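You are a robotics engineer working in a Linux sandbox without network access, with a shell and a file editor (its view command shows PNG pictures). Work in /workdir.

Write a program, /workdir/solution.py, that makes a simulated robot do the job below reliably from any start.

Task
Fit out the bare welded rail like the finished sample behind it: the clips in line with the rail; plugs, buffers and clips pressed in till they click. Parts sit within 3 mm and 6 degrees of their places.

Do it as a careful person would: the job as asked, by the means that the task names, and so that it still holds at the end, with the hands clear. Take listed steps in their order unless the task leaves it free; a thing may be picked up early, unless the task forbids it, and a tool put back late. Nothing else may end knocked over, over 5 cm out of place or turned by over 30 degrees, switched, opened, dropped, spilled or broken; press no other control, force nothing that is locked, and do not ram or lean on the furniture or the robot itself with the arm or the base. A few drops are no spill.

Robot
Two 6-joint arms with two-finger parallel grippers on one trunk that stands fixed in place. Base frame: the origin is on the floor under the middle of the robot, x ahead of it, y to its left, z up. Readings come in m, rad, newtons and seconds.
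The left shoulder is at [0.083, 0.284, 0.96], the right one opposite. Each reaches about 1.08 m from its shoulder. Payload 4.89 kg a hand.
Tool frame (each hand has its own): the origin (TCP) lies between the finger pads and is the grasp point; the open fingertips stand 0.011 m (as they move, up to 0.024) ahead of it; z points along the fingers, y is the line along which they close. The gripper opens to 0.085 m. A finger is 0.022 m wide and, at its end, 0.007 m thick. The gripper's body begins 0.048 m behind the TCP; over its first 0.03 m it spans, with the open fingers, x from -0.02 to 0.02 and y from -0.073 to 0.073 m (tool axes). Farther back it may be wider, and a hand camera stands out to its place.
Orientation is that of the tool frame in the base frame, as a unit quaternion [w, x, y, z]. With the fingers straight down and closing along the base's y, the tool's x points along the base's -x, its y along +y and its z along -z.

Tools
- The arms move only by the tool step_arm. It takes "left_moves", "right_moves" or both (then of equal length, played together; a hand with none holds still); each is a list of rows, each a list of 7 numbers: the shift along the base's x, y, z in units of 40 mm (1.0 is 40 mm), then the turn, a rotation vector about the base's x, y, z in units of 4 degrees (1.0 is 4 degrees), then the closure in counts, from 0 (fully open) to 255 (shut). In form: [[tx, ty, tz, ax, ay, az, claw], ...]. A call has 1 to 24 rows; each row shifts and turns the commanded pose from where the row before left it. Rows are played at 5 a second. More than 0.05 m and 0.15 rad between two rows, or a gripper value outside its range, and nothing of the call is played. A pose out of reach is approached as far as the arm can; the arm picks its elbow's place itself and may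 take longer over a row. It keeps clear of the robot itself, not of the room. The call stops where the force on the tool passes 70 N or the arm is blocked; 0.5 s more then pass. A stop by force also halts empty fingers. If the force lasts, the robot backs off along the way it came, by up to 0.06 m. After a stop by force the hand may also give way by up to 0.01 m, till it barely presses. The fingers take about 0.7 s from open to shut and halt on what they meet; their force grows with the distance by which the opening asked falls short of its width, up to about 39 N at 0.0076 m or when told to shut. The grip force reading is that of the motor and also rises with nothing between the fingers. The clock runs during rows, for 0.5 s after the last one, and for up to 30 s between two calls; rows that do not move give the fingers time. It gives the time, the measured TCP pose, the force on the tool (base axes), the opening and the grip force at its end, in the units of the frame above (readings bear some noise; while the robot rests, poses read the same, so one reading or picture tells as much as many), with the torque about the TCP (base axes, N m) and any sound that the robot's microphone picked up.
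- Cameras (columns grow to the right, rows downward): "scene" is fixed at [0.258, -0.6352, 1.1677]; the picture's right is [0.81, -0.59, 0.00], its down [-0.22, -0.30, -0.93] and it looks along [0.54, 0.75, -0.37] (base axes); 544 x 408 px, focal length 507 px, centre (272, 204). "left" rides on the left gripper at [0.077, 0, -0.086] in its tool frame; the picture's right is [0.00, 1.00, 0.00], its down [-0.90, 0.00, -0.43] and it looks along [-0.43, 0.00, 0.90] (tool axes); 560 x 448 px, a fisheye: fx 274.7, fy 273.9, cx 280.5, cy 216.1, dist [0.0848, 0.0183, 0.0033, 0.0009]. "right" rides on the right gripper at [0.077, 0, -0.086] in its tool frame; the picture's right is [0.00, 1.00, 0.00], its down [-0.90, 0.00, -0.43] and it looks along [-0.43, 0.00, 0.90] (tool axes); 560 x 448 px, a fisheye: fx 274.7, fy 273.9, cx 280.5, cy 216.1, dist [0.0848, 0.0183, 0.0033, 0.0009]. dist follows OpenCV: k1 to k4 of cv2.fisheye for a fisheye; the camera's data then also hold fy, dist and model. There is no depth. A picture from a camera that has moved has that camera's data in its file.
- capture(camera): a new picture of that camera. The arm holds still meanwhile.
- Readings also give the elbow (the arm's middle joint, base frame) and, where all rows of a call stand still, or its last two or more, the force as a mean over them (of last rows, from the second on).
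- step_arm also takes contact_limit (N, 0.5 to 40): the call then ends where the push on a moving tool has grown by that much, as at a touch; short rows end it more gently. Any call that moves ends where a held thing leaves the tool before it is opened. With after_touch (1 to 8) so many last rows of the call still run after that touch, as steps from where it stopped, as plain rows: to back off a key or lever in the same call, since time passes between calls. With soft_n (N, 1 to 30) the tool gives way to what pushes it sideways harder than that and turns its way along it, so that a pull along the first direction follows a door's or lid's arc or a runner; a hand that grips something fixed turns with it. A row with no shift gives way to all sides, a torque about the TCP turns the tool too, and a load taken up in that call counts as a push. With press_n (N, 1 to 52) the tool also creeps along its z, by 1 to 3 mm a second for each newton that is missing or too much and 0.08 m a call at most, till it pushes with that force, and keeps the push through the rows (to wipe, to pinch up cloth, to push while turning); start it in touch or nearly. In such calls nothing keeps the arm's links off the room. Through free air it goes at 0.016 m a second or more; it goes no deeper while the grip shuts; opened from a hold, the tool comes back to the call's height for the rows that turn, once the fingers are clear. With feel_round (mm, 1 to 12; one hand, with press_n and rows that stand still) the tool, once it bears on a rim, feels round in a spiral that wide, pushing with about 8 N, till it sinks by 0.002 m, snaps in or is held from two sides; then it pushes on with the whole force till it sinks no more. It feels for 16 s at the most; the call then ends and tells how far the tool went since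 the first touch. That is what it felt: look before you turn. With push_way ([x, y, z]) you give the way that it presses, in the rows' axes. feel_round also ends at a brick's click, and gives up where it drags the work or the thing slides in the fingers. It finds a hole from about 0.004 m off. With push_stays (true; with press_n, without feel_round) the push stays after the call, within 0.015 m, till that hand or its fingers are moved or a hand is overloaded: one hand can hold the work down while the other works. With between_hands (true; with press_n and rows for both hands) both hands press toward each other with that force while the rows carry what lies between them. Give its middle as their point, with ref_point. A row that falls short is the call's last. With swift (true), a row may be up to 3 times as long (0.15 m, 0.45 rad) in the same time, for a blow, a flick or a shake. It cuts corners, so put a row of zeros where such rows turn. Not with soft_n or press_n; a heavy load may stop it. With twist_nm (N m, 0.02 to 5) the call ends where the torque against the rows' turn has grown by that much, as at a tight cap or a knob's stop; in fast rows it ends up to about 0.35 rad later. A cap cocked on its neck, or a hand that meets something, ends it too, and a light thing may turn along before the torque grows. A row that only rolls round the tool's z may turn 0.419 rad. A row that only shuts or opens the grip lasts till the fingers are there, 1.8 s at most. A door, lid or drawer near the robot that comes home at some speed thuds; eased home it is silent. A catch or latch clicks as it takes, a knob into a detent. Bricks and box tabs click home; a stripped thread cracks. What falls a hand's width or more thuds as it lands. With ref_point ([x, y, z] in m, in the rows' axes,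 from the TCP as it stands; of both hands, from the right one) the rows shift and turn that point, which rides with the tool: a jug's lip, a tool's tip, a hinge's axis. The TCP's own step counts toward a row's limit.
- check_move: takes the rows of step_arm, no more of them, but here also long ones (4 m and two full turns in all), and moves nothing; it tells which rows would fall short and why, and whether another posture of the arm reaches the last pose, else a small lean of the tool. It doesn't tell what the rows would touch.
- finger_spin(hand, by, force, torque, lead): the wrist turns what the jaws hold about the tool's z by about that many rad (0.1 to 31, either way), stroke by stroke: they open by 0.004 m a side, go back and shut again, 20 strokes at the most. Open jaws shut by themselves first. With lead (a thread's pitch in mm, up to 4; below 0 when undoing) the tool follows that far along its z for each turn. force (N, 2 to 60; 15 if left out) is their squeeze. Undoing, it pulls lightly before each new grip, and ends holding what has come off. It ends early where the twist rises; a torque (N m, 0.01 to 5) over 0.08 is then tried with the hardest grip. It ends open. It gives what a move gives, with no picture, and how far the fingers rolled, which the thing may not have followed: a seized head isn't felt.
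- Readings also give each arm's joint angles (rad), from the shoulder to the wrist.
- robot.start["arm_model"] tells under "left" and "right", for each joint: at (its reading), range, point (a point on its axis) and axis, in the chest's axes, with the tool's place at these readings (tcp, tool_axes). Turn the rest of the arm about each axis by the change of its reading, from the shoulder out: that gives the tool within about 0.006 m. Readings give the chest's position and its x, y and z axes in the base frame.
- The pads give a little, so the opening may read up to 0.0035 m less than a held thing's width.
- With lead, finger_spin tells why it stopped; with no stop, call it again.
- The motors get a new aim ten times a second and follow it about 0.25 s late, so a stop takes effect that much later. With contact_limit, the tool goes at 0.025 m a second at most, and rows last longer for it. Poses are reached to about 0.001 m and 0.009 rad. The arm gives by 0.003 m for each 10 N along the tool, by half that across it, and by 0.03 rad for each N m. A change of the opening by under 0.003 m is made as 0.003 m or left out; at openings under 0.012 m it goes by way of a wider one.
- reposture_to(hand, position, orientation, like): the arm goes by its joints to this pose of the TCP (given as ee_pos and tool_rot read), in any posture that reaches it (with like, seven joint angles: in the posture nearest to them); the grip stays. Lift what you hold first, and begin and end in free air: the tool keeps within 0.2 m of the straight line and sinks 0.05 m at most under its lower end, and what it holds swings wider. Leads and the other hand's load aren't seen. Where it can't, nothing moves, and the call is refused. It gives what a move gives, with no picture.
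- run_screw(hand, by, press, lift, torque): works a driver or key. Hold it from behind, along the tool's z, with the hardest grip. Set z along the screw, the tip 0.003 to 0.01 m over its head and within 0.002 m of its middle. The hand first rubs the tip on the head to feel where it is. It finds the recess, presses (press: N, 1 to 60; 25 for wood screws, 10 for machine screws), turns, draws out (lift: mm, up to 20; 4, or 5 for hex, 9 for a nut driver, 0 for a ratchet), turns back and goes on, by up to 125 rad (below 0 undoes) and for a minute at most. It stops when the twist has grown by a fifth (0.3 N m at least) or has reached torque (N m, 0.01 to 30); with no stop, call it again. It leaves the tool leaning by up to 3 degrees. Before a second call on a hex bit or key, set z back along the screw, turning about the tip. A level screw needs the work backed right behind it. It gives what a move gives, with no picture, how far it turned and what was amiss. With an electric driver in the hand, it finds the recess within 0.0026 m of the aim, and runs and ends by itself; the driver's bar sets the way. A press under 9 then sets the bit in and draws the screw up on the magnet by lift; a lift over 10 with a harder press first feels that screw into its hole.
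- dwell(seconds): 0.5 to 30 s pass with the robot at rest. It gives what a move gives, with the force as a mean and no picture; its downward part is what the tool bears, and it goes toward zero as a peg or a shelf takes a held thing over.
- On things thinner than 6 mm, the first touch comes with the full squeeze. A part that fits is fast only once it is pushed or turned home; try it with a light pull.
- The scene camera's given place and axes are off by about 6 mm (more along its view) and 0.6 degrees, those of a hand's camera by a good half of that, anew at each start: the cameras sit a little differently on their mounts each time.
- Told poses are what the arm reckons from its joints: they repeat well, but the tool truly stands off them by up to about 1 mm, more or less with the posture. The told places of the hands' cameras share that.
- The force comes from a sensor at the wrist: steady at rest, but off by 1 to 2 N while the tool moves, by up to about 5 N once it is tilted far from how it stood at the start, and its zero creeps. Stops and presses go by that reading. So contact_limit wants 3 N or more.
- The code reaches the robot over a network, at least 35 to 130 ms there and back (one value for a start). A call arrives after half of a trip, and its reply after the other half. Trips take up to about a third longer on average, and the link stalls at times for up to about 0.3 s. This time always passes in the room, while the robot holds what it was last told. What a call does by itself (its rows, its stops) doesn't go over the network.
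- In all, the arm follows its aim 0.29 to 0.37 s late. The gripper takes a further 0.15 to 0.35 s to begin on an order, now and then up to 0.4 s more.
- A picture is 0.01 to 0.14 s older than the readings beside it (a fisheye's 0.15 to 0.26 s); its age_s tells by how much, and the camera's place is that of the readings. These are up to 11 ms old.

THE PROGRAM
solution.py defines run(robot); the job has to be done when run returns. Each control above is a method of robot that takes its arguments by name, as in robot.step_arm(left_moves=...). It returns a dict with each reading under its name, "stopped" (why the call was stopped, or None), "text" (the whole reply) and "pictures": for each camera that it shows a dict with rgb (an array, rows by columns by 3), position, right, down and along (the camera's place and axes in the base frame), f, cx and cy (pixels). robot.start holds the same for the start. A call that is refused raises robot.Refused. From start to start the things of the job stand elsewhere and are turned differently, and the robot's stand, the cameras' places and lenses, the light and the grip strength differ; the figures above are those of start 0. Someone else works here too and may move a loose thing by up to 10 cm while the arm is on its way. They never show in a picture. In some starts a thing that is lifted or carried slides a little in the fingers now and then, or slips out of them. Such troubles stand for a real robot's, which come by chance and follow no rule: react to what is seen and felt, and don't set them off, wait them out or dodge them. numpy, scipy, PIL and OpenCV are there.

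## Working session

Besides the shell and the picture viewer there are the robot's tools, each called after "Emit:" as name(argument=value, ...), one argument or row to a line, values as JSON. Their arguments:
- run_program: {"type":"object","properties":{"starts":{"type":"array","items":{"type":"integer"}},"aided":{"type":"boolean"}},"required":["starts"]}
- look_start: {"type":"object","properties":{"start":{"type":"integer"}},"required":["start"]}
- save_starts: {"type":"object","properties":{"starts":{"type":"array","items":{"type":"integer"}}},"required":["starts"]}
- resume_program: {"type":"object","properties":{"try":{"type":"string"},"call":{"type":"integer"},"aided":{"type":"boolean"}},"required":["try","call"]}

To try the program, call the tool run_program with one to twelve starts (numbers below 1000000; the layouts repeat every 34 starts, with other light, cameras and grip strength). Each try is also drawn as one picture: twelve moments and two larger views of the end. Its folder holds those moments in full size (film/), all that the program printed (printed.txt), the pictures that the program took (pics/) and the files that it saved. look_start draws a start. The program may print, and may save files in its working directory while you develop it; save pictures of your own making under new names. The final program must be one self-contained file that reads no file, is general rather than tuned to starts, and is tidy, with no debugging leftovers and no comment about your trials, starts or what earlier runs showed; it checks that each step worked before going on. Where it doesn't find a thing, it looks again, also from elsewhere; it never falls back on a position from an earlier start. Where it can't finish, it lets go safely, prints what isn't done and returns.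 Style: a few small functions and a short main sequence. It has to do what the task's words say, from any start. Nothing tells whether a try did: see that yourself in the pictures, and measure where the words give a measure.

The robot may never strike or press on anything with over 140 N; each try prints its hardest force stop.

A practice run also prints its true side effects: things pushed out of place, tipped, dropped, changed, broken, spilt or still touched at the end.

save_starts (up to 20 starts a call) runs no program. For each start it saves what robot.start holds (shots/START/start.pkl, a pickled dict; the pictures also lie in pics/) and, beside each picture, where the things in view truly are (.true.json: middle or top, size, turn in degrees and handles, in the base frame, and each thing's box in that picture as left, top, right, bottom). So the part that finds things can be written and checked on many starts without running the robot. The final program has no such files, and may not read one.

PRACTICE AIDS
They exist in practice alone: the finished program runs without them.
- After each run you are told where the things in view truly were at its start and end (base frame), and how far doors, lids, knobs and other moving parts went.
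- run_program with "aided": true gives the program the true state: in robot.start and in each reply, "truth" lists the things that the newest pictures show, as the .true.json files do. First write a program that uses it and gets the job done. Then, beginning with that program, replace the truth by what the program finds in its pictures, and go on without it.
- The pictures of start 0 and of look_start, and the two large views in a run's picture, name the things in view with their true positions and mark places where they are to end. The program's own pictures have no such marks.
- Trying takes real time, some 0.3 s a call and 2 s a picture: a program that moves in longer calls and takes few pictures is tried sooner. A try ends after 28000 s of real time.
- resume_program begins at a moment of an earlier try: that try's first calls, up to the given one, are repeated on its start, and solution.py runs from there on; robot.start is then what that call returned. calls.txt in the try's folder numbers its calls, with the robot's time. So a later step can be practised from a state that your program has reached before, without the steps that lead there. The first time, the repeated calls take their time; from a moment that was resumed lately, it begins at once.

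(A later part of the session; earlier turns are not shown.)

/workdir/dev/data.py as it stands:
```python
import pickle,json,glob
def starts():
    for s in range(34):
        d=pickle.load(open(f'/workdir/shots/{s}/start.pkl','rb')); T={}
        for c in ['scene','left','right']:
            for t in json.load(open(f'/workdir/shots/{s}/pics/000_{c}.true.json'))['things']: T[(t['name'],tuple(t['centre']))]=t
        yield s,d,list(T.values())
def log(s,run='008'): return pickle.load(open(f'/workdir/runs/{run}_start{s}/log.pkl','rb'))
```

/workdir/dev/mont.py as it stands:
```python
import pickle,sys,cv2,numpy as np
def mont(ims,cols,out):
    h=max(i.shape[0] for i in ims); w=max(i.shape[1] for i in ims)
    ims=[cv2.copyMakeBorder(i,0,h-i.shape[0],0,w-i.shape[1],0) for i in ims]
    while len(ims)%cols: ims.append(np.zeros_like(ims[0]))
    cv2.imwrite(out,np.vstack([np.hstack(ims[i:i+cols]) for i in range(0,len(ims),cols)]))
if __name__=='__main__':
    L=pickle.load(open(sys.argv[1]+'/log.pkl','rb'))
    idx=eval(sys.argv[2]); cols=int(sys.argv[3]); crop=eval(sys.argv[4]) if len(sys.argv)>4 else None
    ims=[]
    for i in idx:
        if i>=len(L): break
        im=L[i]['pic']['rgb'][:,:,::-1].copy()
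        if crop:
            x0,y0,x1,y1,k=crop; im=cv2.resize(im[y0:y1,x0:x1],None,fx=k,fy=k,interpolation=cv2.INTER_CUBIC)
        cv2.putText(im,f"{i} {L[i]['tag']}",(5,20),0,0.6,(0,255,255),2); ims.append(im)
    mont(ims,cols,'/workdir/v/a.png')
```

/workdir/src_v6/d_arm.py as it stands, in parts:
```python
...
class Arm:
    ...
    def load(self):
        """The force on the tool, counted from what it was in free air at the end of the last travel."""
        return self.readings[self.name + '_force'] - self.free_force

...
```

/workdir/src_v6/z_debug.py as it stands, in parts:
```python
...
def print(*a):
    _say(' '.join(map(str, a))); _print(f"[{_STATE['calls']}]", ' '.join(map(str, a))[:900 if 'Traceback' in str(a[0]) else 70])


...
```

Emit:
run_program(
  starts=[68,95,72,76,85,99],
  aided=true,
)

```text
start 68: the program ran to its end; ended at 1693 s after 761 calls; force stops 0; side effects: none; picture: runs/024_start68/film.png
truly, at the start (base frame, m): welded rail middle [0.93, 0.092, 0.79], turned 101.0 degrees; collar bush middle [0.882, -0.151, 0.763], turned -55.0 degrees; collar bush middle [0.723, 0.162, 0.763], turned -54.0 degrees; tube plug middle [0.721, -0.323, 0.751], turned -160.0 degrees; rubber buffer middle [0.772, 0.039, 0.751], turned -125.0 degrees; cable clip middle [0.786, 0.285, 0.763], turned -66.0 degrees; tube plug middle [0.757, -0.192, 0.751], turned 114.0 degrees; rubber buffer middle [0.753, 0.116, 0.751], turned 93.0 degrees; cable clip middle [0.806, 0.239, 0.763], turned -66.0 degrees; clip block middle [0.776, 0.308, 0.749], turned -66.0 degrees; bush block middle [0.75, -0.05, 0.761], turned -90.0 degrees
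truly, at the end (base frame, m): welded rail middle [0.931, 0.09, 0.79], turned 101.0 degrees; collar bush middle [0.944, 0.025, 0.767], turned -62.0 degrees; collar bush middle [0.91, 0.197, 0.767], turned -125.0 degrees; tube plug middle [0.964, -0.077, 0.813], turned -169.0 degrees; rubber buffer middle [0.935, 0.068, 0.784], turned -82.0 degrees; cable clip middle [0.927, 0.111, 0.785], turned -78.0 degrees; tube plug middle [0.898, 0.257, 0.838], turned 101.0 degrees; rubber buffer middle [0.918, 0.155, 0.784], turned -149.0 degrees; cable clip middle [0.953, -0.018, 0.785], turned -78.0 degrees
[58] Trouble: test drop plug
[147] Trouble: the left arm did not arrive: test drop
[166] Trouble: test drop clip
[201] Trouble: the clip is no longer where it was
[337] Trouble: the left arm did not arrive: test drop
[371] Trouble: the clip is no longer where it was
[543] Trouble: the clip does not go into its hole
[564] Trouble: missed the clip
[583] Trouble: the left arm did not arrive: test drop
[598] Trouble: the clip is no longer where it was
[612] Trouble: the clip is no longer where it was
[632] Trouble: the bush is no longer where it was
[642] Trouble: the clip is no longer where it was
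[653] Trouble: the clip is no longer where it was
[675] Trouble: the clip is no longer where it was
[761] The rail is fitted out like the sample.
[761] END t=1693 cpu=394

start 95: the program ran to its end; ended at 907 s after 399 calls; force stops 0; side effects: none; picture: runs/024_start95/film.png
truly, at the start (base frame, m): welded rail middle [0.904, 0.081, 0.79], turned -95.0 degrees; collar bush middle [0.664, -0.021, 0.763], turned 88.0 degrees; collar bush middle [0.706, -0.236, 0.763], turned -94.0 degrees; tube plug middle [0.771, 0.083, 0.751], turned 123.0 degrees; rubber buffer middle [0.702, 0.327, 0.751], turned -169.0 degrees; cable clip middle [0.738, 0.249, 0.763], turned -89.0 degrees; tube plug middle [0.749, -0.167, 0.751], turned 136.0 degrees; rubber buffer middle [0.794, 0.198, 0.751], turned -111.0 degrees; cable clip middle [0.738, 0.199, 0.763], turned -89.0 degrees; bush block middle [0.75, -0.05, 0.761], turned -90.0 degrees; clip block middle [0.737, 0.274, 0.749], turned -89.0 degrees
truly, at the end (base frame, m): welded rail middle [0.903, 0.081, 0.79], turned -95.0 degrees; collar bush middle [0.908, 0.147, 0.767], turned 54.0 degrees; collar bush middle [0.893, -0.029, 0.767], turned -113.0 degrees; tube plug middle [0.918, 0.251, 0.813], turned 85.0 degrees; rubber buffer middle [0.897, 0.016, 0.784], turned -159.0 degrees; cable clip middle [0.901, 0.059, 0.785], turned -95.0 degrees; tube plug middle [0.888, -0.088, 0.838], turned 85.0 degrees; rubber buffer middle [0.905, 0.103, 0.784], turned 148.0 degrees; cable clip middle [0.913, 0.191, 0.785], turned -95.0 degrees; clip block middle [0.739, 0.274, 0.749], turned -90.0 degrees
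[25] Trouble: the left arm did not arrive: test drop
[54] Trouble: the left arm did not arrive: test drop
[115] Trouble: the right arm did not arrive: test drop
[132] Trouble: the right arm did not arrive: test drop
[154] Trouble: test drop plug
[399] The rail is fitted out like the sample.
[399] END t=907 cpu=238

start 72: the program ran to its end; ended at 937 s after 433 calls; force stops 0; side effects: none; picture: runs/024_start72/film.png
truly, at the start (base frame, m): welded rail middle [0.855, 0.011, 0.79], turned -91.0 degrees; collar bush middle [0.706, 0.231, 0.763], turned -42.0 degrees; collar bush middle [0.705, 0.178, 0.763], turned -145.0 degrees; tube plug middle [0.746, -0.176, 0.751], turned 23.0 degrees; rubber buffer middle [0.708, 0.41, 0.751], turned 38.0 degrees; cable clip middle [0.817, 0.303, 0.763], turned -75.0 degrees; tube plug middle [0.643, -0.168, 0.751], turned 172.0 degrees; rubber buffer middle [0.626, -0.073, 0.751], turned 74.0 degrees; cable clip middle [0.767, 0.196, 0.749], turned 63.0 degrees; bush block middle [0.7, -0.05, 0.761], turned -90.0 degrees; clip block middle [0.811, 0.327, 0.749], turned -75.0 degrees
truly, at the end (base frame, m): welded rail middle [0.855, 0.01, 0.79], turned -91.0 degrees; collar bush middle [0.855, 0.076, 0.767], turned -102.0 degrees; collar bush middle [0.853, -0.1, 0.767], turned 139.0 degrees; tube plug middle [0.857, 0.18, 0.813], turned 89.0 degrees; rubber buffer middle [0.855, 0.032, 0.784], turned 153.0 degrees; cable clip middle [0.854, -0.012, 0.785], turned -91.0 degrees; tube plug middle [0.852, -0.16, 0.838], turned 179.0 degrees; rubber buffer middle [0.854, -0.056, 0.784], turned -179.0 degrees; cable clip middle [0.856, 0.12, 0.785], turned -91.0 degrees
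[59] Trouble: the left arm did not arrive: test drop
[83] Trouble: the left arm did not arrive: test drop
[191] Trouble: the right arm did not arrive: test drop
[210] Trouble: the right arm did not arrive: stopped in row 20 (right hand):
[242] Trouble: the left arm did not arrive: test drop
[261] Trouble: the right arm did not arrive: test drop
[433] The rail is fitted out like the sample.
[433] END t=937 cpu=219

start 76: the program ran to its end; ended at 1306 s after 509 calls; force stops 0; side effects: none; picture: runs/024_start76/film.png
truly, at the start (base frame, m): welded rail middle [0.89, 0.087, 0.79], turned -86.0 degrees; collar bush middle [0.626, 0.01, 0.763], turned -151.0 degrees; collar bush middle [0.74, -0.177, 0.763], turned 133.0 degrees; tube plug middle [0.785, 0.122, 0.751], turned 1.0 degrees; rubber buffer middle [0.784, 0.393, 0.751], turned -42.0 degrees; cable clip middle [0.691, 0.275, 0.763], turned -106.0 degrees; tube plug middle [0.879, -0.213, 0.751], turned -118.0 degrees; rubber buffer middle [0.61, 0.304, 0.751], turned -36.0 degrees; cable clip middle [0.79, 0.07, 0.749], turned -70.0 degrees; clip block middle [0.698, 0.299, 0.749], turned -106.0 degrees; bush block middle [0.7, 0.0, 0.761], turned -90.0 degrees
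truly, at the end (base frame, m): welded rail middle [0.89, 0.088, 0.79], turned -87.0 degrees; collar bush middle [0.886, 0.154, 0.767], turned 180.0 degrees; collar bush middle [0.895, -0.022, 0.767], turned 134.0 degrees; tube plug middle [0.881, 0.258, 0.813], turned 3.0 degrees; rubber buffer middle [0.893, 0.022, 0.784], turned -178.0 degrees; cable clip middle [0.884, 0.198, 0.785], turned -87.0 degrees; tube plug middle [0.899, -0.082, 0.838], turned -87.0 degrees; rubber buffer middle [0.888, 0.11, 0.784], turned 138.0 degrees; cable clip middle [0.891, 0.066, 0.785], turned 95.0 degrees; clip block middle [0.698, 0.299, 0.749], turned -106.0 degrees
[85] Trouble: the left arm did not arrive: test drop
[108] Trouble: test drop clip
[140] Trouble: the right arm did not arrive: test drop
[230] Trouble: the left arm did not arrive: test drop
[241] Trouble: the clip is no longer where it was
[255] Trouble: missed the clip
[276] Trouble: missed the clip
[290] Trouble: the clip is no longer where it was
[299] Trouble: the clip is no longer where it was
[340] Trouble: the right arm did not arrive: test drop
[509] The rail is fitted out like the sample.
[509] END t=1306 cpu=348

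start 85: the program ran to its end; ended at 1177 s after 454 calls; force stops 0; side effects: none; picture: runs/024_start85/film.png
truly, at the start (base frame, m): welded rail middle [1.051, 0.066, 0.79], turned -113.0 degrees; collar bush middle [0.807, 0.126, 0.763], turned 162.0 degrees; collar bush middle [0.878, -0.314, 0.763], turned -173.0 degrees; tube plug middle [0.851, -0.017, 0.751], turned -161.0 degrees; rubber buffer middle [0.788, 0.242, 0.751], turned 114.0 degrees; cable clip middle [0.889, 0.172, 0.763], turned -79.0 degrees; tube plug middle [0.908, -0.235, 0.751], turned 91.0 degrees; rubber buffer middle [0.889, 0.049, 0.751], turned -76.0 degrees; cable clip middle [0.899, 0.123, 0.763], turned -79.0 degrees; clip block middle [0.884, 0.196, 0.749], turned -79.0 degrees
truly, at the end (base frame, m): 
[71] Trouble: the left arm did not arrive: test drop
[93] Trouble: test drop clip
[186] Trouble: the left arm did not arrive: test drop
[251] Trouble: the left arm did not arrive: stopped in row 22 (left hand): t
[321] Trouble: the right arm did not arrive: stopped in row 6 (right hand): 
[337] Trouble: the right arm did not arrive: stopped in row 6 (right hand): 
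[452] Giving up: the search found nothing more
[454] Not done: plug
[454] END t=1177 cpu=317

start 99: the program ran to its end; ended at 2077 s after 782 calls; force stops 0; side effects: none; picture: runs/024_start99/film.png
truly, at the start (base frame, m): welded rail middle [0.824, 0.006, 0.79], turned 177.0 degrees; collar bush middle [0.658, -0.212, 0.763], turned 143.0 degrees; collar bush middle [0.881, -0.175, 0.763], turned 138.0 degrees; tube plug middle [0.865, -0.088, 0.751], turned -171.0 degrees; rubber buffer middle [0.607, 0.257, 0.751], turned -50.0 degrees; cable clip middle [0.827, 0.168, 0.749], turned -21.0 degrees; tube plug middle [0.693, -0.311, 0.751], turned -5.0 degrees; rubber buffer middle [0.901, 0.139, 0.751], turned 21.0 degrees; cable clip middle [0.811, 0.102, 0.749], turned 115.0 degrees; bush block middle [0.7, -0.1, 0.761], turned -90.0 degrees; clip block middle [0.7, 0.2, 0.749], turned -90.0 degrees
truly, at the end (base frame, m): welded rail middle [0.822, 0.005, 0.79], turned 177.0 degrees; collar bush middle [0.712, 0.01, 0.767], turned 137.0 degrees; collar bush middle [0.888, 0.002, 0.767], turned 133.0 degrees; tube plug middle [0.991, -0.003, 0.814], turned 88.0 degrees; rubber buffer middle [0.756, 0.008, 0.784], turned 158.0 degrees; cable clip middle [0.8, 0.006, 0.785], turned -3.0 degrees; tube plug middle [0.652, 0.013, 0.838], turned -3.0 degrees; rubber buffer middle [0.843, 0.004, 0.784], turned -100.0 degrees; cable clip middle [0.931, -0.001, 0.785], turned 178.0 degrees
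[22] Trouble: missed the plug
[44] Trouble: test drop plug
[78] Trouble: the left arm did not arrive: test drop
[156] Trouble: the right arm did not arrive: test drop
[171] Trouble: the plug is no longer where it was
[186] Trouble: the plug is no longer where it was
[315] Trouble: test drop buffer
[348] Trouble: the plug is no longer where it was
[359] Trouble: the plug is no longer where it was
[375] Trouble: the plug is no longer where it was
[415] Trouble: the left arm did not arrive: test drop
[435] Trouble: the plug is no longer where it was
[598] Trouble: the plug is no longer where it was
[640] Trouble: the plug is no longer where it was
[669] Trouble: the plug is no longer where it was
[710] Trouble: the plug is no longer where it was
[782] Not done: plug
[782] END t=2077 cpu=468
```

```bash
cd /workdir; cp final_v5.py solution.py; grep -v sighted runs/024_start99/trace.txt | cut -c1-170 | awk -F'[][ ]' '{print}' | sed -n 1,200p | grep -v -E "peck|gripped|lifted" | head -120
```

```text
[14 34s] surveyed stand rail bush block clip block bush bush buffer buffer plug plug clip clip | plugNone plugNone clip0 bush1 buffer2 clip3 buffer4 bush5
[16 42s] hover plug [ 692.4 -310.8  751.2] tilt 0 x -4 err [-0.6  0.2  0.2] y-5 t0
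[16 42s] move right cost 0.0 pick az -4 lean -0 -> [170.   0.  60.] [653.1  13.2] az -2 lean -0 short 0.0
Trouble: missed the plug
[32 80s] hover plug [ 677.8 -377.6  751.2] tilt 0 x -7 err [-0.2  0.4  0.2] y-7 t0
[32 80s] move right cost 0.1 pick az -7 lean -0 -> [170.   0.  60.] [654.1  13.6] az -3 lean -0 short 0.0
DROP plug hover
Trouble: test drop plug
[53 129s] hover plug [652.5  12.4 844. ] tilt 0 x -2 err [-1.5 -0.6  5. ] y-2 t0
[53 129s] move left cost 8.3 pick az 0 lean -1 -> None [880. 240.] az 0 lean -1 short 0.0
[67 161s] hover plug [882.1 239.4 751.2] tilt 0 x -2 err [ 0.1 -0.6  0.2] y-1 t0
[67 161s] move left cost 0.0 pick az -2 lean -0 -> [170.   0.  60.] [654.1  13.4] az -3 lean -0 short 0.0
DROP plug near
Trouble: the left arm did not arrive: test drop
[93 237s] hover plug [652.   13.3 844.1] tilt 0 x -2 err [-2.   0.3  5.1] y-3 t0
[93 237s] move right cost 8.3 pick az 0 lean -1 -> None [ 800. -160.] az 2 lean -1 short 0.0
[107 267s] hover plug [ 801.4 -159.7  751.2] tilt 0 x 1 err [-0.6  0.3  0.2] y1 t0
[107 267s] move right cost 0.0 pick az 1 lean -0 -> [170.   0.  60.] [654.2  13.5] az -3 lean -0 short 0.0
[116 288s] held err [-0.2  0.6 -0. ] y-3 t0
[138 316s] pressed [-0.9 -2.2 19.6] click True
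[144 326s] hover plug [866.2 -88.9 751.2] tilt 0 x 9 err [ 1.2 -0.9  0.2] y-171 t0
[144 326s] move right cost 1.8 pick az -261 lean 45 -> [-170.    0.   35.] [991.   -0.7] az -3 lean 45 short 0.0
DROP plug near
Trouble: the right arm did not arrive: test drop
Trouble: the plug is no longer where it was
Trouble: the plug is no longer where it was
[213 552s] hover clip [827.3 168.2 749. ] tilt 90 x -21 err [0.3 0.2 0. ] y-21 t90
[213 552s] move left cost 1.1 pick az -111 lean -45 -> [22.  0.  0.] [801.6   7.6] az -92 lean 45 short 3.6
[222 571s] held err [-0.   0.3  0.3] y-2 t0
[241 598s] pressed [-1.5 -1.2 18.9] click True
[249 616s] hover clip [810.5 102.1 749. ] tilt 90 x 115 err [-0.5  0.1  0. ] y115 t90
[249 616s] move right cost 3.2 pick az 25 lean 24 -> None [ 760. -360.] az 60 lean 24 short 0.0
[263 643s] hover clip [ 761.8 -356.   749. ] tilt 90 x 149 err [-1.2 -1.   0. ] y150 t90
[263 643s] move right cost 1.9 pick az 59 lean -37 -> [-110.   -0.   -0.] [932.5   0.3] az 87 lean 53 short 3.6
[273 663s] held err [-0.2 -0.5 -1.9] y178 t0
[293 690s] pressed [-3.2 -0.3 23.6] click True
[301 709s] hover buffer [606.4 257.7 751. ] tilt 90 x 40 err [-0.6  0.7  0. ] y-50 t90
[303 714s] hover buffer [606.8 257.7 751. ] tilt 90 x 40 err [-0.2  0.7  0. ] y-50 t90
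[303 714s] move left cost 2.2 pick az -50 lean -37 -> [66.  0.  0.] [756.6   6.7] az -62 lean 53 short 5.0
DROP buffer hover
Trouble: test drop buffer
[332 800s] hover buffer [711.5   9.9 783.2] tilt 0 x 2 err [ 1.5 -0.1 -7.8] y21 t155
[332 800s] move left cost 6.4 pick az 15 lean -1 -> None [880. 240.] az 15 lean -1 short 0.0
Trouble: the plug is no longer where it was
Trouble: the plug is no longer where it was
Trouble: the plug is no longer where it was
[392 984s] hover buffer [884.8 239.8 753.2] tilt 180 x 1 err [-0.2 -0.2  0.2] y51 t180
[394 991s] hover buffer [884.4 238.9 753.2] tilt 180 x 1 err [-0.6 -1.1  0.2] y51 t180
[394 991s] move left cost 4.3 pick az -269 lean -53 -> None [680. 400.] az 90 lean 37 short 4.5
[406 1020s] hover buffer [679.9 402.3 751. ] tilt 90 x 180 err [-0.1 -0.7  0. ] y0 t90
[406 1020s] move left cost 2.1 pick az 90 lean -37 -> [66.  0.  0.] [754.5   7.7] az -63 lean 53 short 5.0
DROP buffer path
Trouble: the left arm did not arrive: test drop
Trouble: the plug is no longer where it was
[454 1153s] hover buffer [818.2 188.9 751. ] tilt 90 x -110 err [-0.8 -0.1  0. ] y-110 t90
[454 1153s] move left cost 2.1 pick az -20 lean 37 -> [66.  0.  0.] [755.5   7.4] az -123 lean -53 short 5.0
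[464 1171s] held err [-0.3  0.1  0.2] y158 t1
[480 1202s] touch right az 12 lean -0 height 2.0
[484 1206s] pressed [-3.5 -1.8 28. ] click True
[489 1221s] hover buffer [900.9 138.4 751. ] tilt 90 x 110 err [-0.1 -0.6  0. ] y21 t90
[489 1221s] move left cost 3.5 pick az 20 lean 24 -> None [ 800. -120.] az -60 lean 24 short 0.0
[505 1257s] hover buffer [ 802.8 -121.1  751. ] tilt 90 x 30 err [-0.2  0.9  0. ] y30 t90
[505 1257s] move right cost 2.2 pick az -60 lean -37 -> [-22.  -0.  -0.] [843.3   3.6] az 87 lean 53 short 5.0
[515 1278s] held err [ 0.5 -0.2 -1.1] y-97 t0
[532 1309s] touch left az -17 lean 12 height 2.3
[536 1313s] pressed [-4.4  0.7 24.1] click True
[541 1325s] hover bush [ 656.8 -211.6  763. ] tilt 0 x 5 err [-1.2  0.4  0. ] y143 t0
[541 1325s] move right cost 0.0 pick az 20 lean -0 -> [110.   0.   0.] [711.6   8.9] az 13 lean -0 short 0.0
[550 1339s] held err [-0.3  1.   0.2] y136 t1
[561 1356s] hover bush [ 879.3 -175.2  763. ] tilt 0 x 2 err [-1.7 -0.2  0. ] y138 t0
[561 1356s] move right cost 0.2 pick az 17 lean 24 -> [-66.  -0.  -0.] [886.2   2.5] az 13 lean 24 short 0.0
[570 1370s] held err [-2.4 -0.3  0.1] y133 t1
Trouble: the plug is no longer where it was
Trouble: the plug is no longer where it was
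Trouble: the plug is no longer where it was
Trouble: the plug is no longer where it was
Not done: plug
END t=2077 cpu=468
```

```bash
cd /workdir; grep -v -E "sighted|peck|gripped|lifted|held" runs/024_start85/trace.txt | cut -c1-170 | head -70; cat dev/pv.py
```

```text
[15 42s] surveyed stand rail bush block clip block bush bush buffer buffer plug plug clip clip | plugNone plugNone clip0 bush1 buffer2 clip3 buffer4 bush5
[18 60s] hover plug [851.  -17.7 751.2] tilt 0 x 20 err [-0.  -0.7  0.2] y-161 t0
[18 60s] move right cost 1.3 pick az 20 lean 45 -> [170.   0.  60.] [986.4 -90.1] az -23 lean 45 short 0.0
[38 96s] pressed [ 0.6  1.2 38.7] click True
[45 105s] hover plug [ 906.5 -235.4  751.2] tilt 0 x 92 err [-1.5 -0.4  0.2] y91 t0
[45 105s] move right cost 3.5 pick az 2 lean 12 -> None [800.  40.] az 0 lean 12 short 0.0
[60 140s] hover plug [801.7  40.2 751.2] tilt 0 x -0 err [0.7 0.2 0.2] y90 t0
[60 140s] move left cost 2.3 pick az -0 lean 53 -> [-170.    0.   35.] [1113.1  223.4] az -22 lean 53 short 0.0
DROP plug near
Trouble: the left arm did not arrive: test drop
[81 194s] hover clip [889.1 171.4 763. ] tilt 0 x 101 
[81 194s] move left cost 1.9 pick az 11 lean 45 -> [22.  0.  0.] [1043.5   45.1] az -22 lean 45 short 0.0
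DROP clip hover
Trouble: test drop clip
[105 268s] hover clip [898.4 122.1 763. ] tilt 0 x 101 
[105 268s] move left cost 1.8 pick az 11 lean 45 -> [22.  0.  0.] [1042.8   46.8] az -23 lean 45 short 0.0
[123 296s] pressed [-0.3  1.  24.6] click True
[130 310s] hover clip [996.3  67.2 755. ] tilt 180 x 74 
[130 310s] move left cost 10.5 pick az -15 lean 47 -> None [800. 320.] az 90 lean -43 short 0.0
[143 348s] hover clip [799.5 315.8 749. ] tilt 90 x 1 
[143 348s] move left cost 2.1 pick az -89 lean -37 -> [-110.   -0.   -0.] [1093.5  166.5] az -23 lean 53 short 3.6
[169 389s] pressed [ 1.3  0.7 18.9] click True
[177 407s] hover buffer [788.8 242.1 751. ] tilt 90 x -156 
[177 407s] move left cost 2.9 pick az -246 lean -37 -> [66.  0.  0.] [1024.8    4.4] az -23 lean 53 short 5.0
DROP buffer path
Trouble: the left arm did not arrive: test drop
[195 450s] hover buffer [888.4  50.  751. ] tilt 90 x 14 
[195 450s] move left cost 4.2 pick az -76 lean 24 -> None [800. 400.] az -60 lean 24 short 0.0
[209 488s] hover buffer [806.2 400.4 751. ] tilt 90 x 30 
[209 488s] move left cost 2.9 pick az -60 lean -37 -> [66.  0.  0.] [1023.8    4.7] az -23 lean 53 short 5.0
[233 526s] touch left az -23 lean 53 height 2.6
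[237 531s] pressed [-2.   0.6 20.7] click True
[243 544s] hover buffer [772.1 264.8 753.2] tilt 180 x -0 
[243 544s] move left cost 5.1 pick az 90 lean -53 -> None [800. 400.] az 90 lean 37 short 4.5
[259 584s] hover buffer [787.1 417.3 751. ] tilt 90 x -19 
[259 584s] move left cost 2.1 pick az -109 lean -37 -> [-22.  -0.  -0.] [1058.1   85.3] az -37 lean 53 short 5.0
[283 622s] touch left az -23 lean 53 height 2.6
[288 628s] pressed [-1.7  0.4 26. ] click True
[293 638s] hover bush [806.7 125.5 763. ] tilt 0 x 1 
[293 638s] move left cost 2.5 pick az -14 lean 53 -> [110.   0.   0.] [1008.1  -36.4] az -53 lean 53 short 4.2
[313 682s] hover bush [ 876.6 -314.3  763. ] tilt 0 x -1 
[313 682s] move right cost 4.1 pick az -1 lean 12 -> None [800.  40.] az 15 lean 12 short 0.0
[329 724s] hover bush [ 876.5 -277.4  763. ] tilt 0 x 3 
[329 724s] move right cost 4.2 pick az -72 lean 12 -> None [800.  40.] az 0 lean 12 short 0.0
[349 788s] hover bush [ 885.6 -202.2  750.4] tilt 82 x 165 
[349 788s] move right cost 12.4 pick az -15 lean 5 -> None [800.  40.] az -15 lean 5 short 0.0
[365 831s] hover bush [796.2  27.1 750.4] tilt 82 x 167 
[365 831s] move left cost 3.4 pick az 77 lean -37 -> [-66.  -0.  -0.] [1073.1  124.8] az -23 lean 45 short 9.1
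Giving up: the search found nothing more
Not done: plug
END t=1177 cpu=317
# pv.py RUNDIR:call ... : pictures of runs by call number
from lib import *
ims=[]
for a in sys.argv[1:]:
    r,cs=a.split(':'); L=pickle.load(open(f'/workdir/runs/{r}/log.pkl','rb'))
    for c in cs.split(','):
        l=min((l for l in L if l['cam'] and l['tag']!='start'),key=lambda l:abs(int(l['tag'])-int(c))); im=l['pic']['rgb'][...,::-1].copy(); cv2.putText(im,r[4:]+' '+l['tag']+' '+l['cam'],(5,20),0,.6,(0,255,255),1); ims.append(im)
mont(ims,3,'../v/a.png')
```

```bash
cd /workdir/dev; python3 - <<'EOF'
import pickle
for r in ('024_start99','024_start85'):
    L=pickle.load(open(f'/workdir/runs/{r}/log.pkl','rb'))
    print(r)
    for l in L:
        if l['cam'] and l['tag']!='start':
            t=[(k['centre'],k['yaw'],k['tilt']) for k in l['truth'] or [] if k['name']=='tube plug' and k['centre'][0]>0.95 and k['centre'][1]>-0.05]
            if t: print(l['tag'],l['cam'],t,end='; ')
    print()
EOF
python3 pv.py 024_start99:160,168,171,186,348,598 024_start85:75,78,400
```

```text
024_start99
154 right [([0.992, -0.001, 0.882], 87.0, 1)]; 161 right [([0.993, -0.002, 0.814], 88.0, 0)]; 164 right [([0.993, -0.002, 0.814], 88.0, 0)]; 167 left [([0.993, -0.002, 0.814], 88.0, 0)]; 171 right [([0.993, -0.002, 0.814], 88.0, 0)]; 177 left [([0.993, -0.002, 0.814], 88.0, 0)]; 179 left [([0.993, -0.002, 0.814], 88.0, 0)]; 182 right [([0.993, -0.002, 0.814], 88.0, 0)]; 186 left [([0.993, -0.002, 0.814], 88.0, 0)]; 192 right [([0.993, -0.002, 0.814], 88.0, 0)]; 196 right [([0.993, -0.002, 0.814], 88.0, 0)]; 198 right [([0.993, -0.002, 0.814], 88.0, 0)]; 202 right [([0.993, -0.002, 0.814], 88.0, 0)]; 206 left [([0.993, -0.002, 0.814], 88.0, 0)]; 208 left [([0.993, -0.002, 0.814], 88.0, 0)]; 210 left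 [([0.993, -0.002, 0.814], 88.0, 0)]; 213 left [([0.993, -0.002, 0.814], 88.0, 0)]; 222 left [([0.993, -0.002, 0.814], 88.0, 0)]; 249 right [([0.992, -0.002, 0.814], 88.0, 0)]; 263 right [([0.992, -0.002, 0.814], 88.0, 0)]; 273 right [([0.992, -0.002, 0.814], 88.0, 0)]; 301 left [([0.991, -0.003, 0.814], 87.0, 0)]; 303 left [([0.991, -0.003, 0.814], 87.0, 0)]; 312 left [([0.991, -0.003, 0.814], 87.0, 0)]; 320 right [([0.991, -0.003, 0.814], 87.0, 0)]; 324 right [([0.991, -0.003, 0.814], 87.0, 0)]; 326 right [([0.991, -0.003, 0.814], 87.0, 0)]; 328 right [([0.991, -0.003, 0.814], 87.0, 0)]; 332 left [([0.991, -0.003, 0.814], 87.0, 0)]; 348 right [([0.991, -0.003, 0.814], 87.0, 0)]; 355 left [([0.991, -0.003, 0.814], 87.0, 0)]; 357 left [([0.991, -0.003, 0.814], 87.0, 0)]; 359 left [([0.991, -0.003, 0.814], 87.0, 0)]; 364 left [([0.991, -0.003, 0.814], 87.0, 0)]; 366 left [([0.991, -0.003, 0.814], 87.0, 0)]; 370 left [([0.991, -0.003, 0.814], 87.0, 0)]; 375 right [([0.991, -0.003, 0.814], 87.0, 0)]; 379 right [([0.991, -0.003, 0.814], 87.0, 0)]; 381 right [([0.991, -0.003, 0.814], 87.0, 0)]; 383 right [([0.991, -0.003, 0.814], 87.0, 0)]; 385 right [([0.991, -0.003, 0.814], 87.0, 0)]; 387 right [([0.991, -0.003, 0.814], 87.0, 0)]; 390 left [([0.991, -0.003, 0.814], 87.0, 0)]; 392 left [([0.991, -0.003, 0.814], 87.0, 0)]; 394 left [([0.991, -0.003, 0.814], 87.0, 0)]; 406 left [([0.991, -0.003, 0.814], 87.0, 0)]; 419 left [([0.991, -0.003, 0.814], 87.0, 0)]; 422 right [([0.991, -0.003, 0.814], 87.0, 0)]; 424 right [([0.991, -0.003, 0.814], 87.0, 0)]; 428 left [([0.991, -0.003, 0.814], 87.0, 0)]; 430 left [([0.991, -0.003, 0.814], 87.0, 0)]; 432 left [([0.991, -0.003, 0.814], 87.0, 0)]; 435 left [([0.991, -0.003, 0.814], 87.0, 0)]; 439 left [([0.991, -0.003, 0.814], 87.0, 0)];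 441 left [([0.991, -0.003, 0.814], 87.0, 0)]; 443 left [([0.991, -0.003, 0.814], 87.0, 0)]; 446 right [([0.991, -0.003, 0.814], 87.0, 0)]; 449 left [([0.991, -0.003, 0.814], 87.0, 0)]; 451 left [([0.991, -0.003, 0.814], 87.0, 0)]; 454 left [([0.991, -0.003, 0.814], 87.0, 0)]; 464 left [([0.991, -0.003, 0.814], 87.0, 0)]; 489 left [([0.991, -0.003, 0.814], 87.0, 0)]; 505 right [([0.991, -0.003, 0.814], 87.0, 0)]; 515 right [([0.991, -0.003, 0.814], 87.0, 0)]; 541 right [([0.991, -0.003, 0.814], 87.0, 0)]; 550 right [([0.991, -0.003, 0.814], 87.0, 0)]; 561 right [([0.991, -0.003, 0.814], 88.0, 0)]; 570 right [([0.991, -0.003, 0.814], 88.0, 0)]; 583 right [([0.991, -0.003, 0.814], 88.0, 0)]; 586 left [([0.991, -0.003, 0.814], 88.0, 0)]; 588 left [([0.991, -0.003, 0.814], 88.0, 0)]; 591 right [([0.991, -0.003, 0.814], 88.0, 0)]; 594 left [([0.991, -0.003, 0.814], 88.0, 0)]; 598 right [([0.991, -0.003, 0.814], 88.0, 0)]; 605 left [([0.991, -0.003, 0.814], 88.0, 0)]; 610 right [([0.991, -0.003, 0.814], 88.0, 0)]; 615 left [([0.991, -0.003, 0.814], 88.0, 0)]; 617 left [([0.991, -0.003, 0.814], 88.0, 0)]; 620 right [([0.991, -0.003, 0.814], 88.0, 0)]; 623 left [([0.991, -0.003, 0.814], 88.0, 0)]; 626 right [([0.991, -0.003, 0.814], 88.0, 0)]; 628 right [([0.991, -0.003, 0.814], 88.0, 0)]; 631 left [([0.991, -0.003, 0.814], 88.0, 0)]; 634 right [([0.991, -0.003, 0.814], 88.0, 0)]; 636 right [([0.991, -0.003, 0.814], 88.0, 0)]; 640 left [([0.991, -0.003, 0.814], 88.0, 0)]; 644 left [([0.991, -0.003, 0.814], 88.0, 0)]; 646 left [([0.991, -0.003, 0.814], 88.0, 0)]; 650 right [([0.991, -0.003, 0.814], 88.0, 0)]; 654 left [([0.991, -0.003, 0.814], 88.0, 0)]; 657 right [([0.991, -0.003, 0.814], 88.0, 0)]; 661 left [([0.991, -0.003, 0.814], 88.0, 0)]; 666 right [([0.991, -0.003, 0.814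], 88.0, 0)]; 669 right [([0.991, -0.003, 0.814], 88.0, 0)]; 673 right [([0.991, -0.003, 0.814], 88.0, 0)]; 675 right [([0.991, -0.003, 0.814], 88.0, 0)]; 679 left [([0.991, -0.003, 0.814], 88.0, 0)]; 681 left [([0.991, -0.003, 0.814], 88.0, 0)]; 684 left [([0.991, -0.003, 0.814], 88.0, 0)]; 688 left [([0.991, -0.003, 0.814], 88.0, 0)]; 693 right [([0.991, -0.003, 0.814], 88.0, 0)]; 697 left [([0.991, -0.003, 0.814], 88.0, 0)]; 699 left [([0.991, -0.003, 0.814], 88.0, 0)]; 702 right [([0.991, -0.003, 0.814], 88.0, 0)]; 705 right [([0.991, -0.003, 0.814], 88.0, 0)]; 710 left [([0.991, -0.003, 0.814], 88.0, 0)]; 714 left [([0.991, -0.003, 0.814], 88.0, 0)]; 716 left [([0.991, -0.003, 0.814], 88.0, 0)]; 719 left [([0.991, -0.003, 0.814], 88.0, 0)]; 723 right [([0.991, -0.003, 0.814], 88.0, 0)]; 726 left [([0.991, -0.003, 0.814], 88.0, 0)]; 728 left [([0.991, -0.003, 0.814], 88.0, 0)]; 731 right [([0.991, -0.003, 0.814], 88.0, 0)]; 734 right [([0.991, -0.003, 0.814], 88.0, 0)]; 737 left [([0.991, -0.003, 0.814], 88.0, 0)]; 740 right [([0.991, -0.003, 0.814], 88.0, 0)]; 743 left [([0.991, -0.003, 0.814], 88.0, 0)]; 746 left [([0.991, -0.003, 0.814], 88.0, 0)]; 751 right [([0.991, -0.003, 0.814], 88.0, 0)]; 753 right [([0.991, -0.003, 0.814], 88.0, 0)]; 757 right [([0.991, -0.003, 0.814], 88.0, 0)]; 759 right [([0.991, -0.003, 0.814], 88.0, 0)]; 763 left [([0.991, -0.003, 0.814], 88.0, 0)]; 767 right [([0.991, -0.003, 0.814], 88.0, 0)]; 769 right [([0.991, -0.003, 0.814], 88.0, 0)]; 773 left [([0.991, -0.003, 0.814], 88.0, 0)]; 776 right [([0.991, -0.003, 0.814], 88.0, 0)]; 780 left [([0.991, -0.003, 0.814], 88.0, 0)]; 
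024_start85
69 left [([1.112, 0.224, 0.881], 67.0, 0)]; 
```

View /workdir/v/a.png

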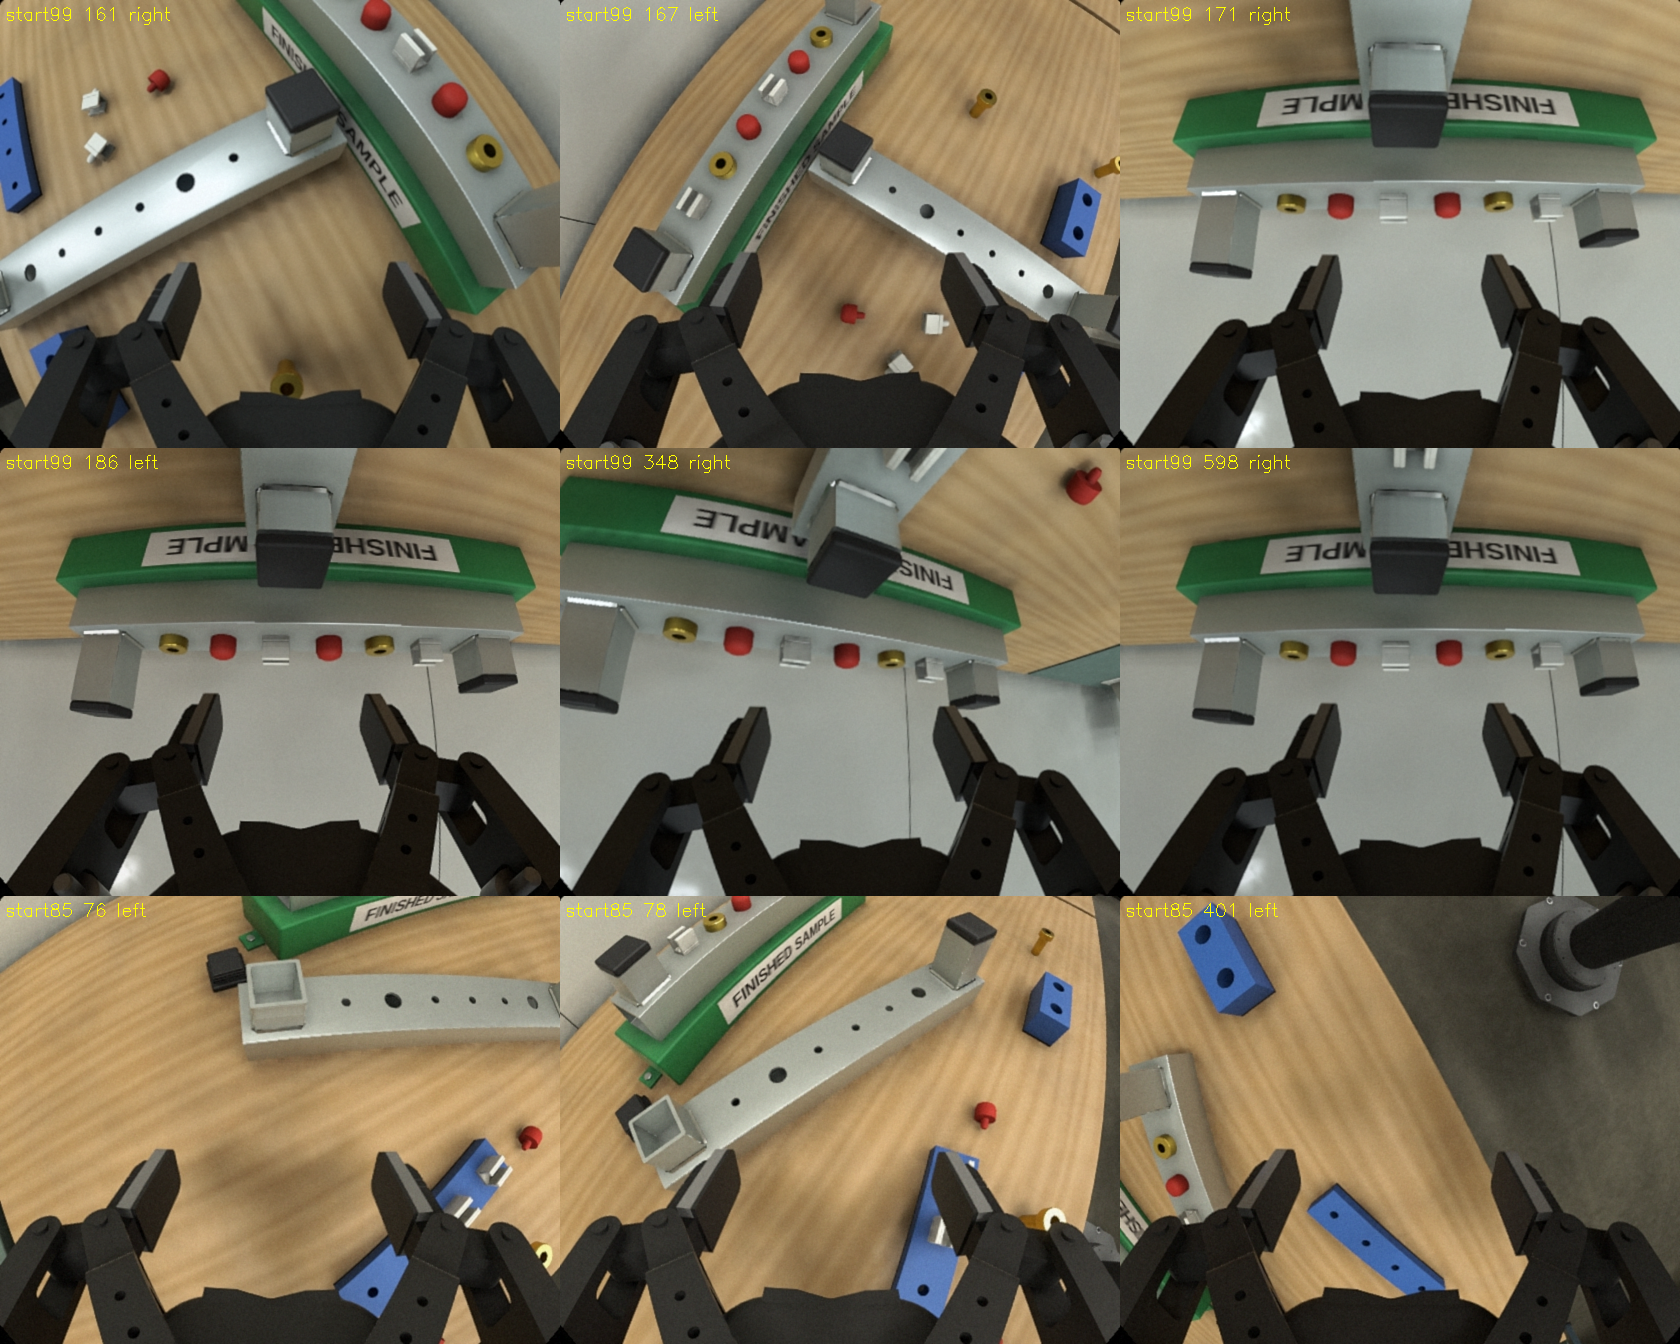

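```bash
cd /workdir/dev; cat lib.py | head -40; cat s1.py | head -40
```

```text
import sys,glob,pickle,time,json
for f in sorted(glob.glob('/workdir/src/[a-y]_*.py')): exec(compile(open(f).read(),f,'exec'))
import data
from mont import mont
np.set_printoptions(suppress=True,precision=2,linewidth=170)
def toolof(r,h):
    q=r[h+'_tool_rot']; return frame(r[h+'_ee_pos'],Rotation.from_quat([*q[1:],q[0]]).as_matrix())
def viewof(l,mount=np.eye(4)):
    h=l['cam']; return View(l['pic'],toolof(l['read'],h),l['read'][h+'_grip_width'],mount)
def startview(s,h,mount=np.eye(4)):
    d=pickle.load(open(f'/workdir/shots/{s}/start.pkl','rb')); return View(d['pictures'][h],toolof(d,h),d[h+'_grip_width'],mount)
def mvec(m): return np.r_[m[:3,3]*1000,Rotation.from_matrix(m[:3,:3]).as_rotvec()*1000]
def calib(L,h):
    L=[l for l in L if l['cam']==h and l['read'][h+'_grip_width']>.08]
    l=dict(L[0]); l['pic']=dict(l['pic'],rgb=np.max([k['pic']['rgb'] for k in L],0)); return calibrate(viewof(l),.085)
NAME={'plug':'tube plug','bush':'collar bush','buffer':'rubber buffer','clip':'cable clip','rail':'welded rail'}
def match(t,T):
    n=NAME.get(t.kind.name,t.kind.name); c=[k for k in T if k['name']==n]
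    if not c: return None,None
    k=min(c,key=lambda k:np.linalg.norm(np.array(k['centre'])-t.middle())); return k,(t.middle()-k['centre'])*1000
def tilt(t): return np.degrees(np.arccos(np.clip(t.pose[2,2],-1,1)))
def yawof(t):
    a=t.pose[:3,0] if abs(t.pose[2,0])<.5 and not(t.kind is BUFFER) else t.pose[:3,2]; return np.degrees(bearing(a))
def draw(v,things,k=1):
    im=cv2.resize(v.rgb[...,::-1].astype(np.uint8),None,fx=k,fy=k,interpolation=cv2.INTER_CUBIC)
    for t in things:
        for s in t.solids():
            if np.ptp(s,axis=0).max()>.06 and len(s)==8:
                for a in range(8):
                    for b in range(a):
                        if bin(a^b).count('1')==1: cv2.polylines(im,[((v.project(np.linspace(s[a],s[b],12))+.5)*k-.5).round().astype(np.int32)],False,(0,255,255),1)
            else: cv2.polylines(im,[cv2.convexHull((((v.project(s)+.5)*k-.5)*16).round().astype(np.int32))],True,(0,255,0),1,cv2.LINE_AA,4)
    return im
def report(b,T):
    out=[]
    for t in b.things:
        k,e=match(t,T)
        if k is None: out.append(f"{t.kind.name} {t.pose[:3,3]} {yawof(t):.0f}"); continue
        per={'plug':90,'bush':1e-9,'buffer':360,'rail':360}.get(t.kind.name,180); dy=(yawof(t)-k['yaw']+per/2)%per-per/2
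        out.append(f"{t.kind.name} {np.linalg.norm(e):.1f}"+(f" y{dy:.0f}" if abs(dy)>4 else '')+(f" T{tilt(t):.0f}/{k['tilt']}" if abs(tilt(t)-k['tilt'])>15 else ''))
from lib import *
from multiprocessing import Pool
def slog(s): return pickle.load(open(glob.glob(f'/workdir/runs/0{9 if s<12 else 10 if s<23 else 11:02d}_start{s}/log.pkl')[0],'rb'))
def truth(L,s):
    T={}
    for l in L:
        for t in l.get('truth') or []: T[(t['name'],tuple(t['centre']))]=t
    return list(T.values())
def mounts(L):
    M={}
    for h in('left','right'):
        P=[l for l in L if l['cam']==h][:3]
        l=dict(P[1]); l['pic']=dict(l['pic'],rgb=np.max([k['pic']['rgb'] for k in P],0)); M[h]=calibrate(viewof(l),.085)
    return M
def survey(s):
    L=slog(s); M=mounts(L); P=[l for l in L if l['cam'] and l['tag']!='start']
    V=[viewof(l,M[l['cam']]) for l in P]
    b=Bench(); b.views=[V[0],V[2],V[1],V[3]]
    b.observe(*b.views)
    for v in V[4:]: b.observe(v)
    b.sight_rail(V[-1])
    return b,V,truth(L,s)
def one(s):
    t=time.time(); b,V,T=survey(s)
    out=[]; used=[]
    for th in b.things:
        k,e=match(th,T)
        if k is None: continue
        d=np.linalg.norm(e)
        per={'plug':90,'bush':1e-9,'buffer':360,'rail':360}.get(th.kind.name,180); dy=(yawof(th)-k['yaw']+per/2)%per-per/2
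        if d>15: out.append(f"FALSE {th.kind.name} {th.middle()} T{tilt(th):.0f}"); continue
        used.append(id(k))
        if d>4 or abs(tilt(th)-k['tilt'])>15 or abs(dy)>12 and th.kind is not BUFFER: out.append(f"{th.kind.name} {e} y{dy:.0f} T{tilt(th):.0f}/{k['tilt']}")
    out+= [f"MISS {k['name']} {k['centre']}" for k in T if id(k) not in used]
    cv2.imwrite(f'../v/s{s}.png',np.vstack([np.hstack([draw(v,b.things,1.5)[:560] for v in vv]) for vv in ((V[0],V[2]),(V[1],V[3]))]))
    pickle.dump([(t.kind.name,t.pose) for t in b.things],open(f'../v/b{s}.pkl','wb'))
    r=b.one(RAIL); k,e=match(r,T)
    return f"{s} n{len(V)} {time.time()-t:.0f}s rail {e} "+'; '.join(out)
if __name__=='__main__':
    S=list(map(int,sys.argv[1:])) or range(34)
```

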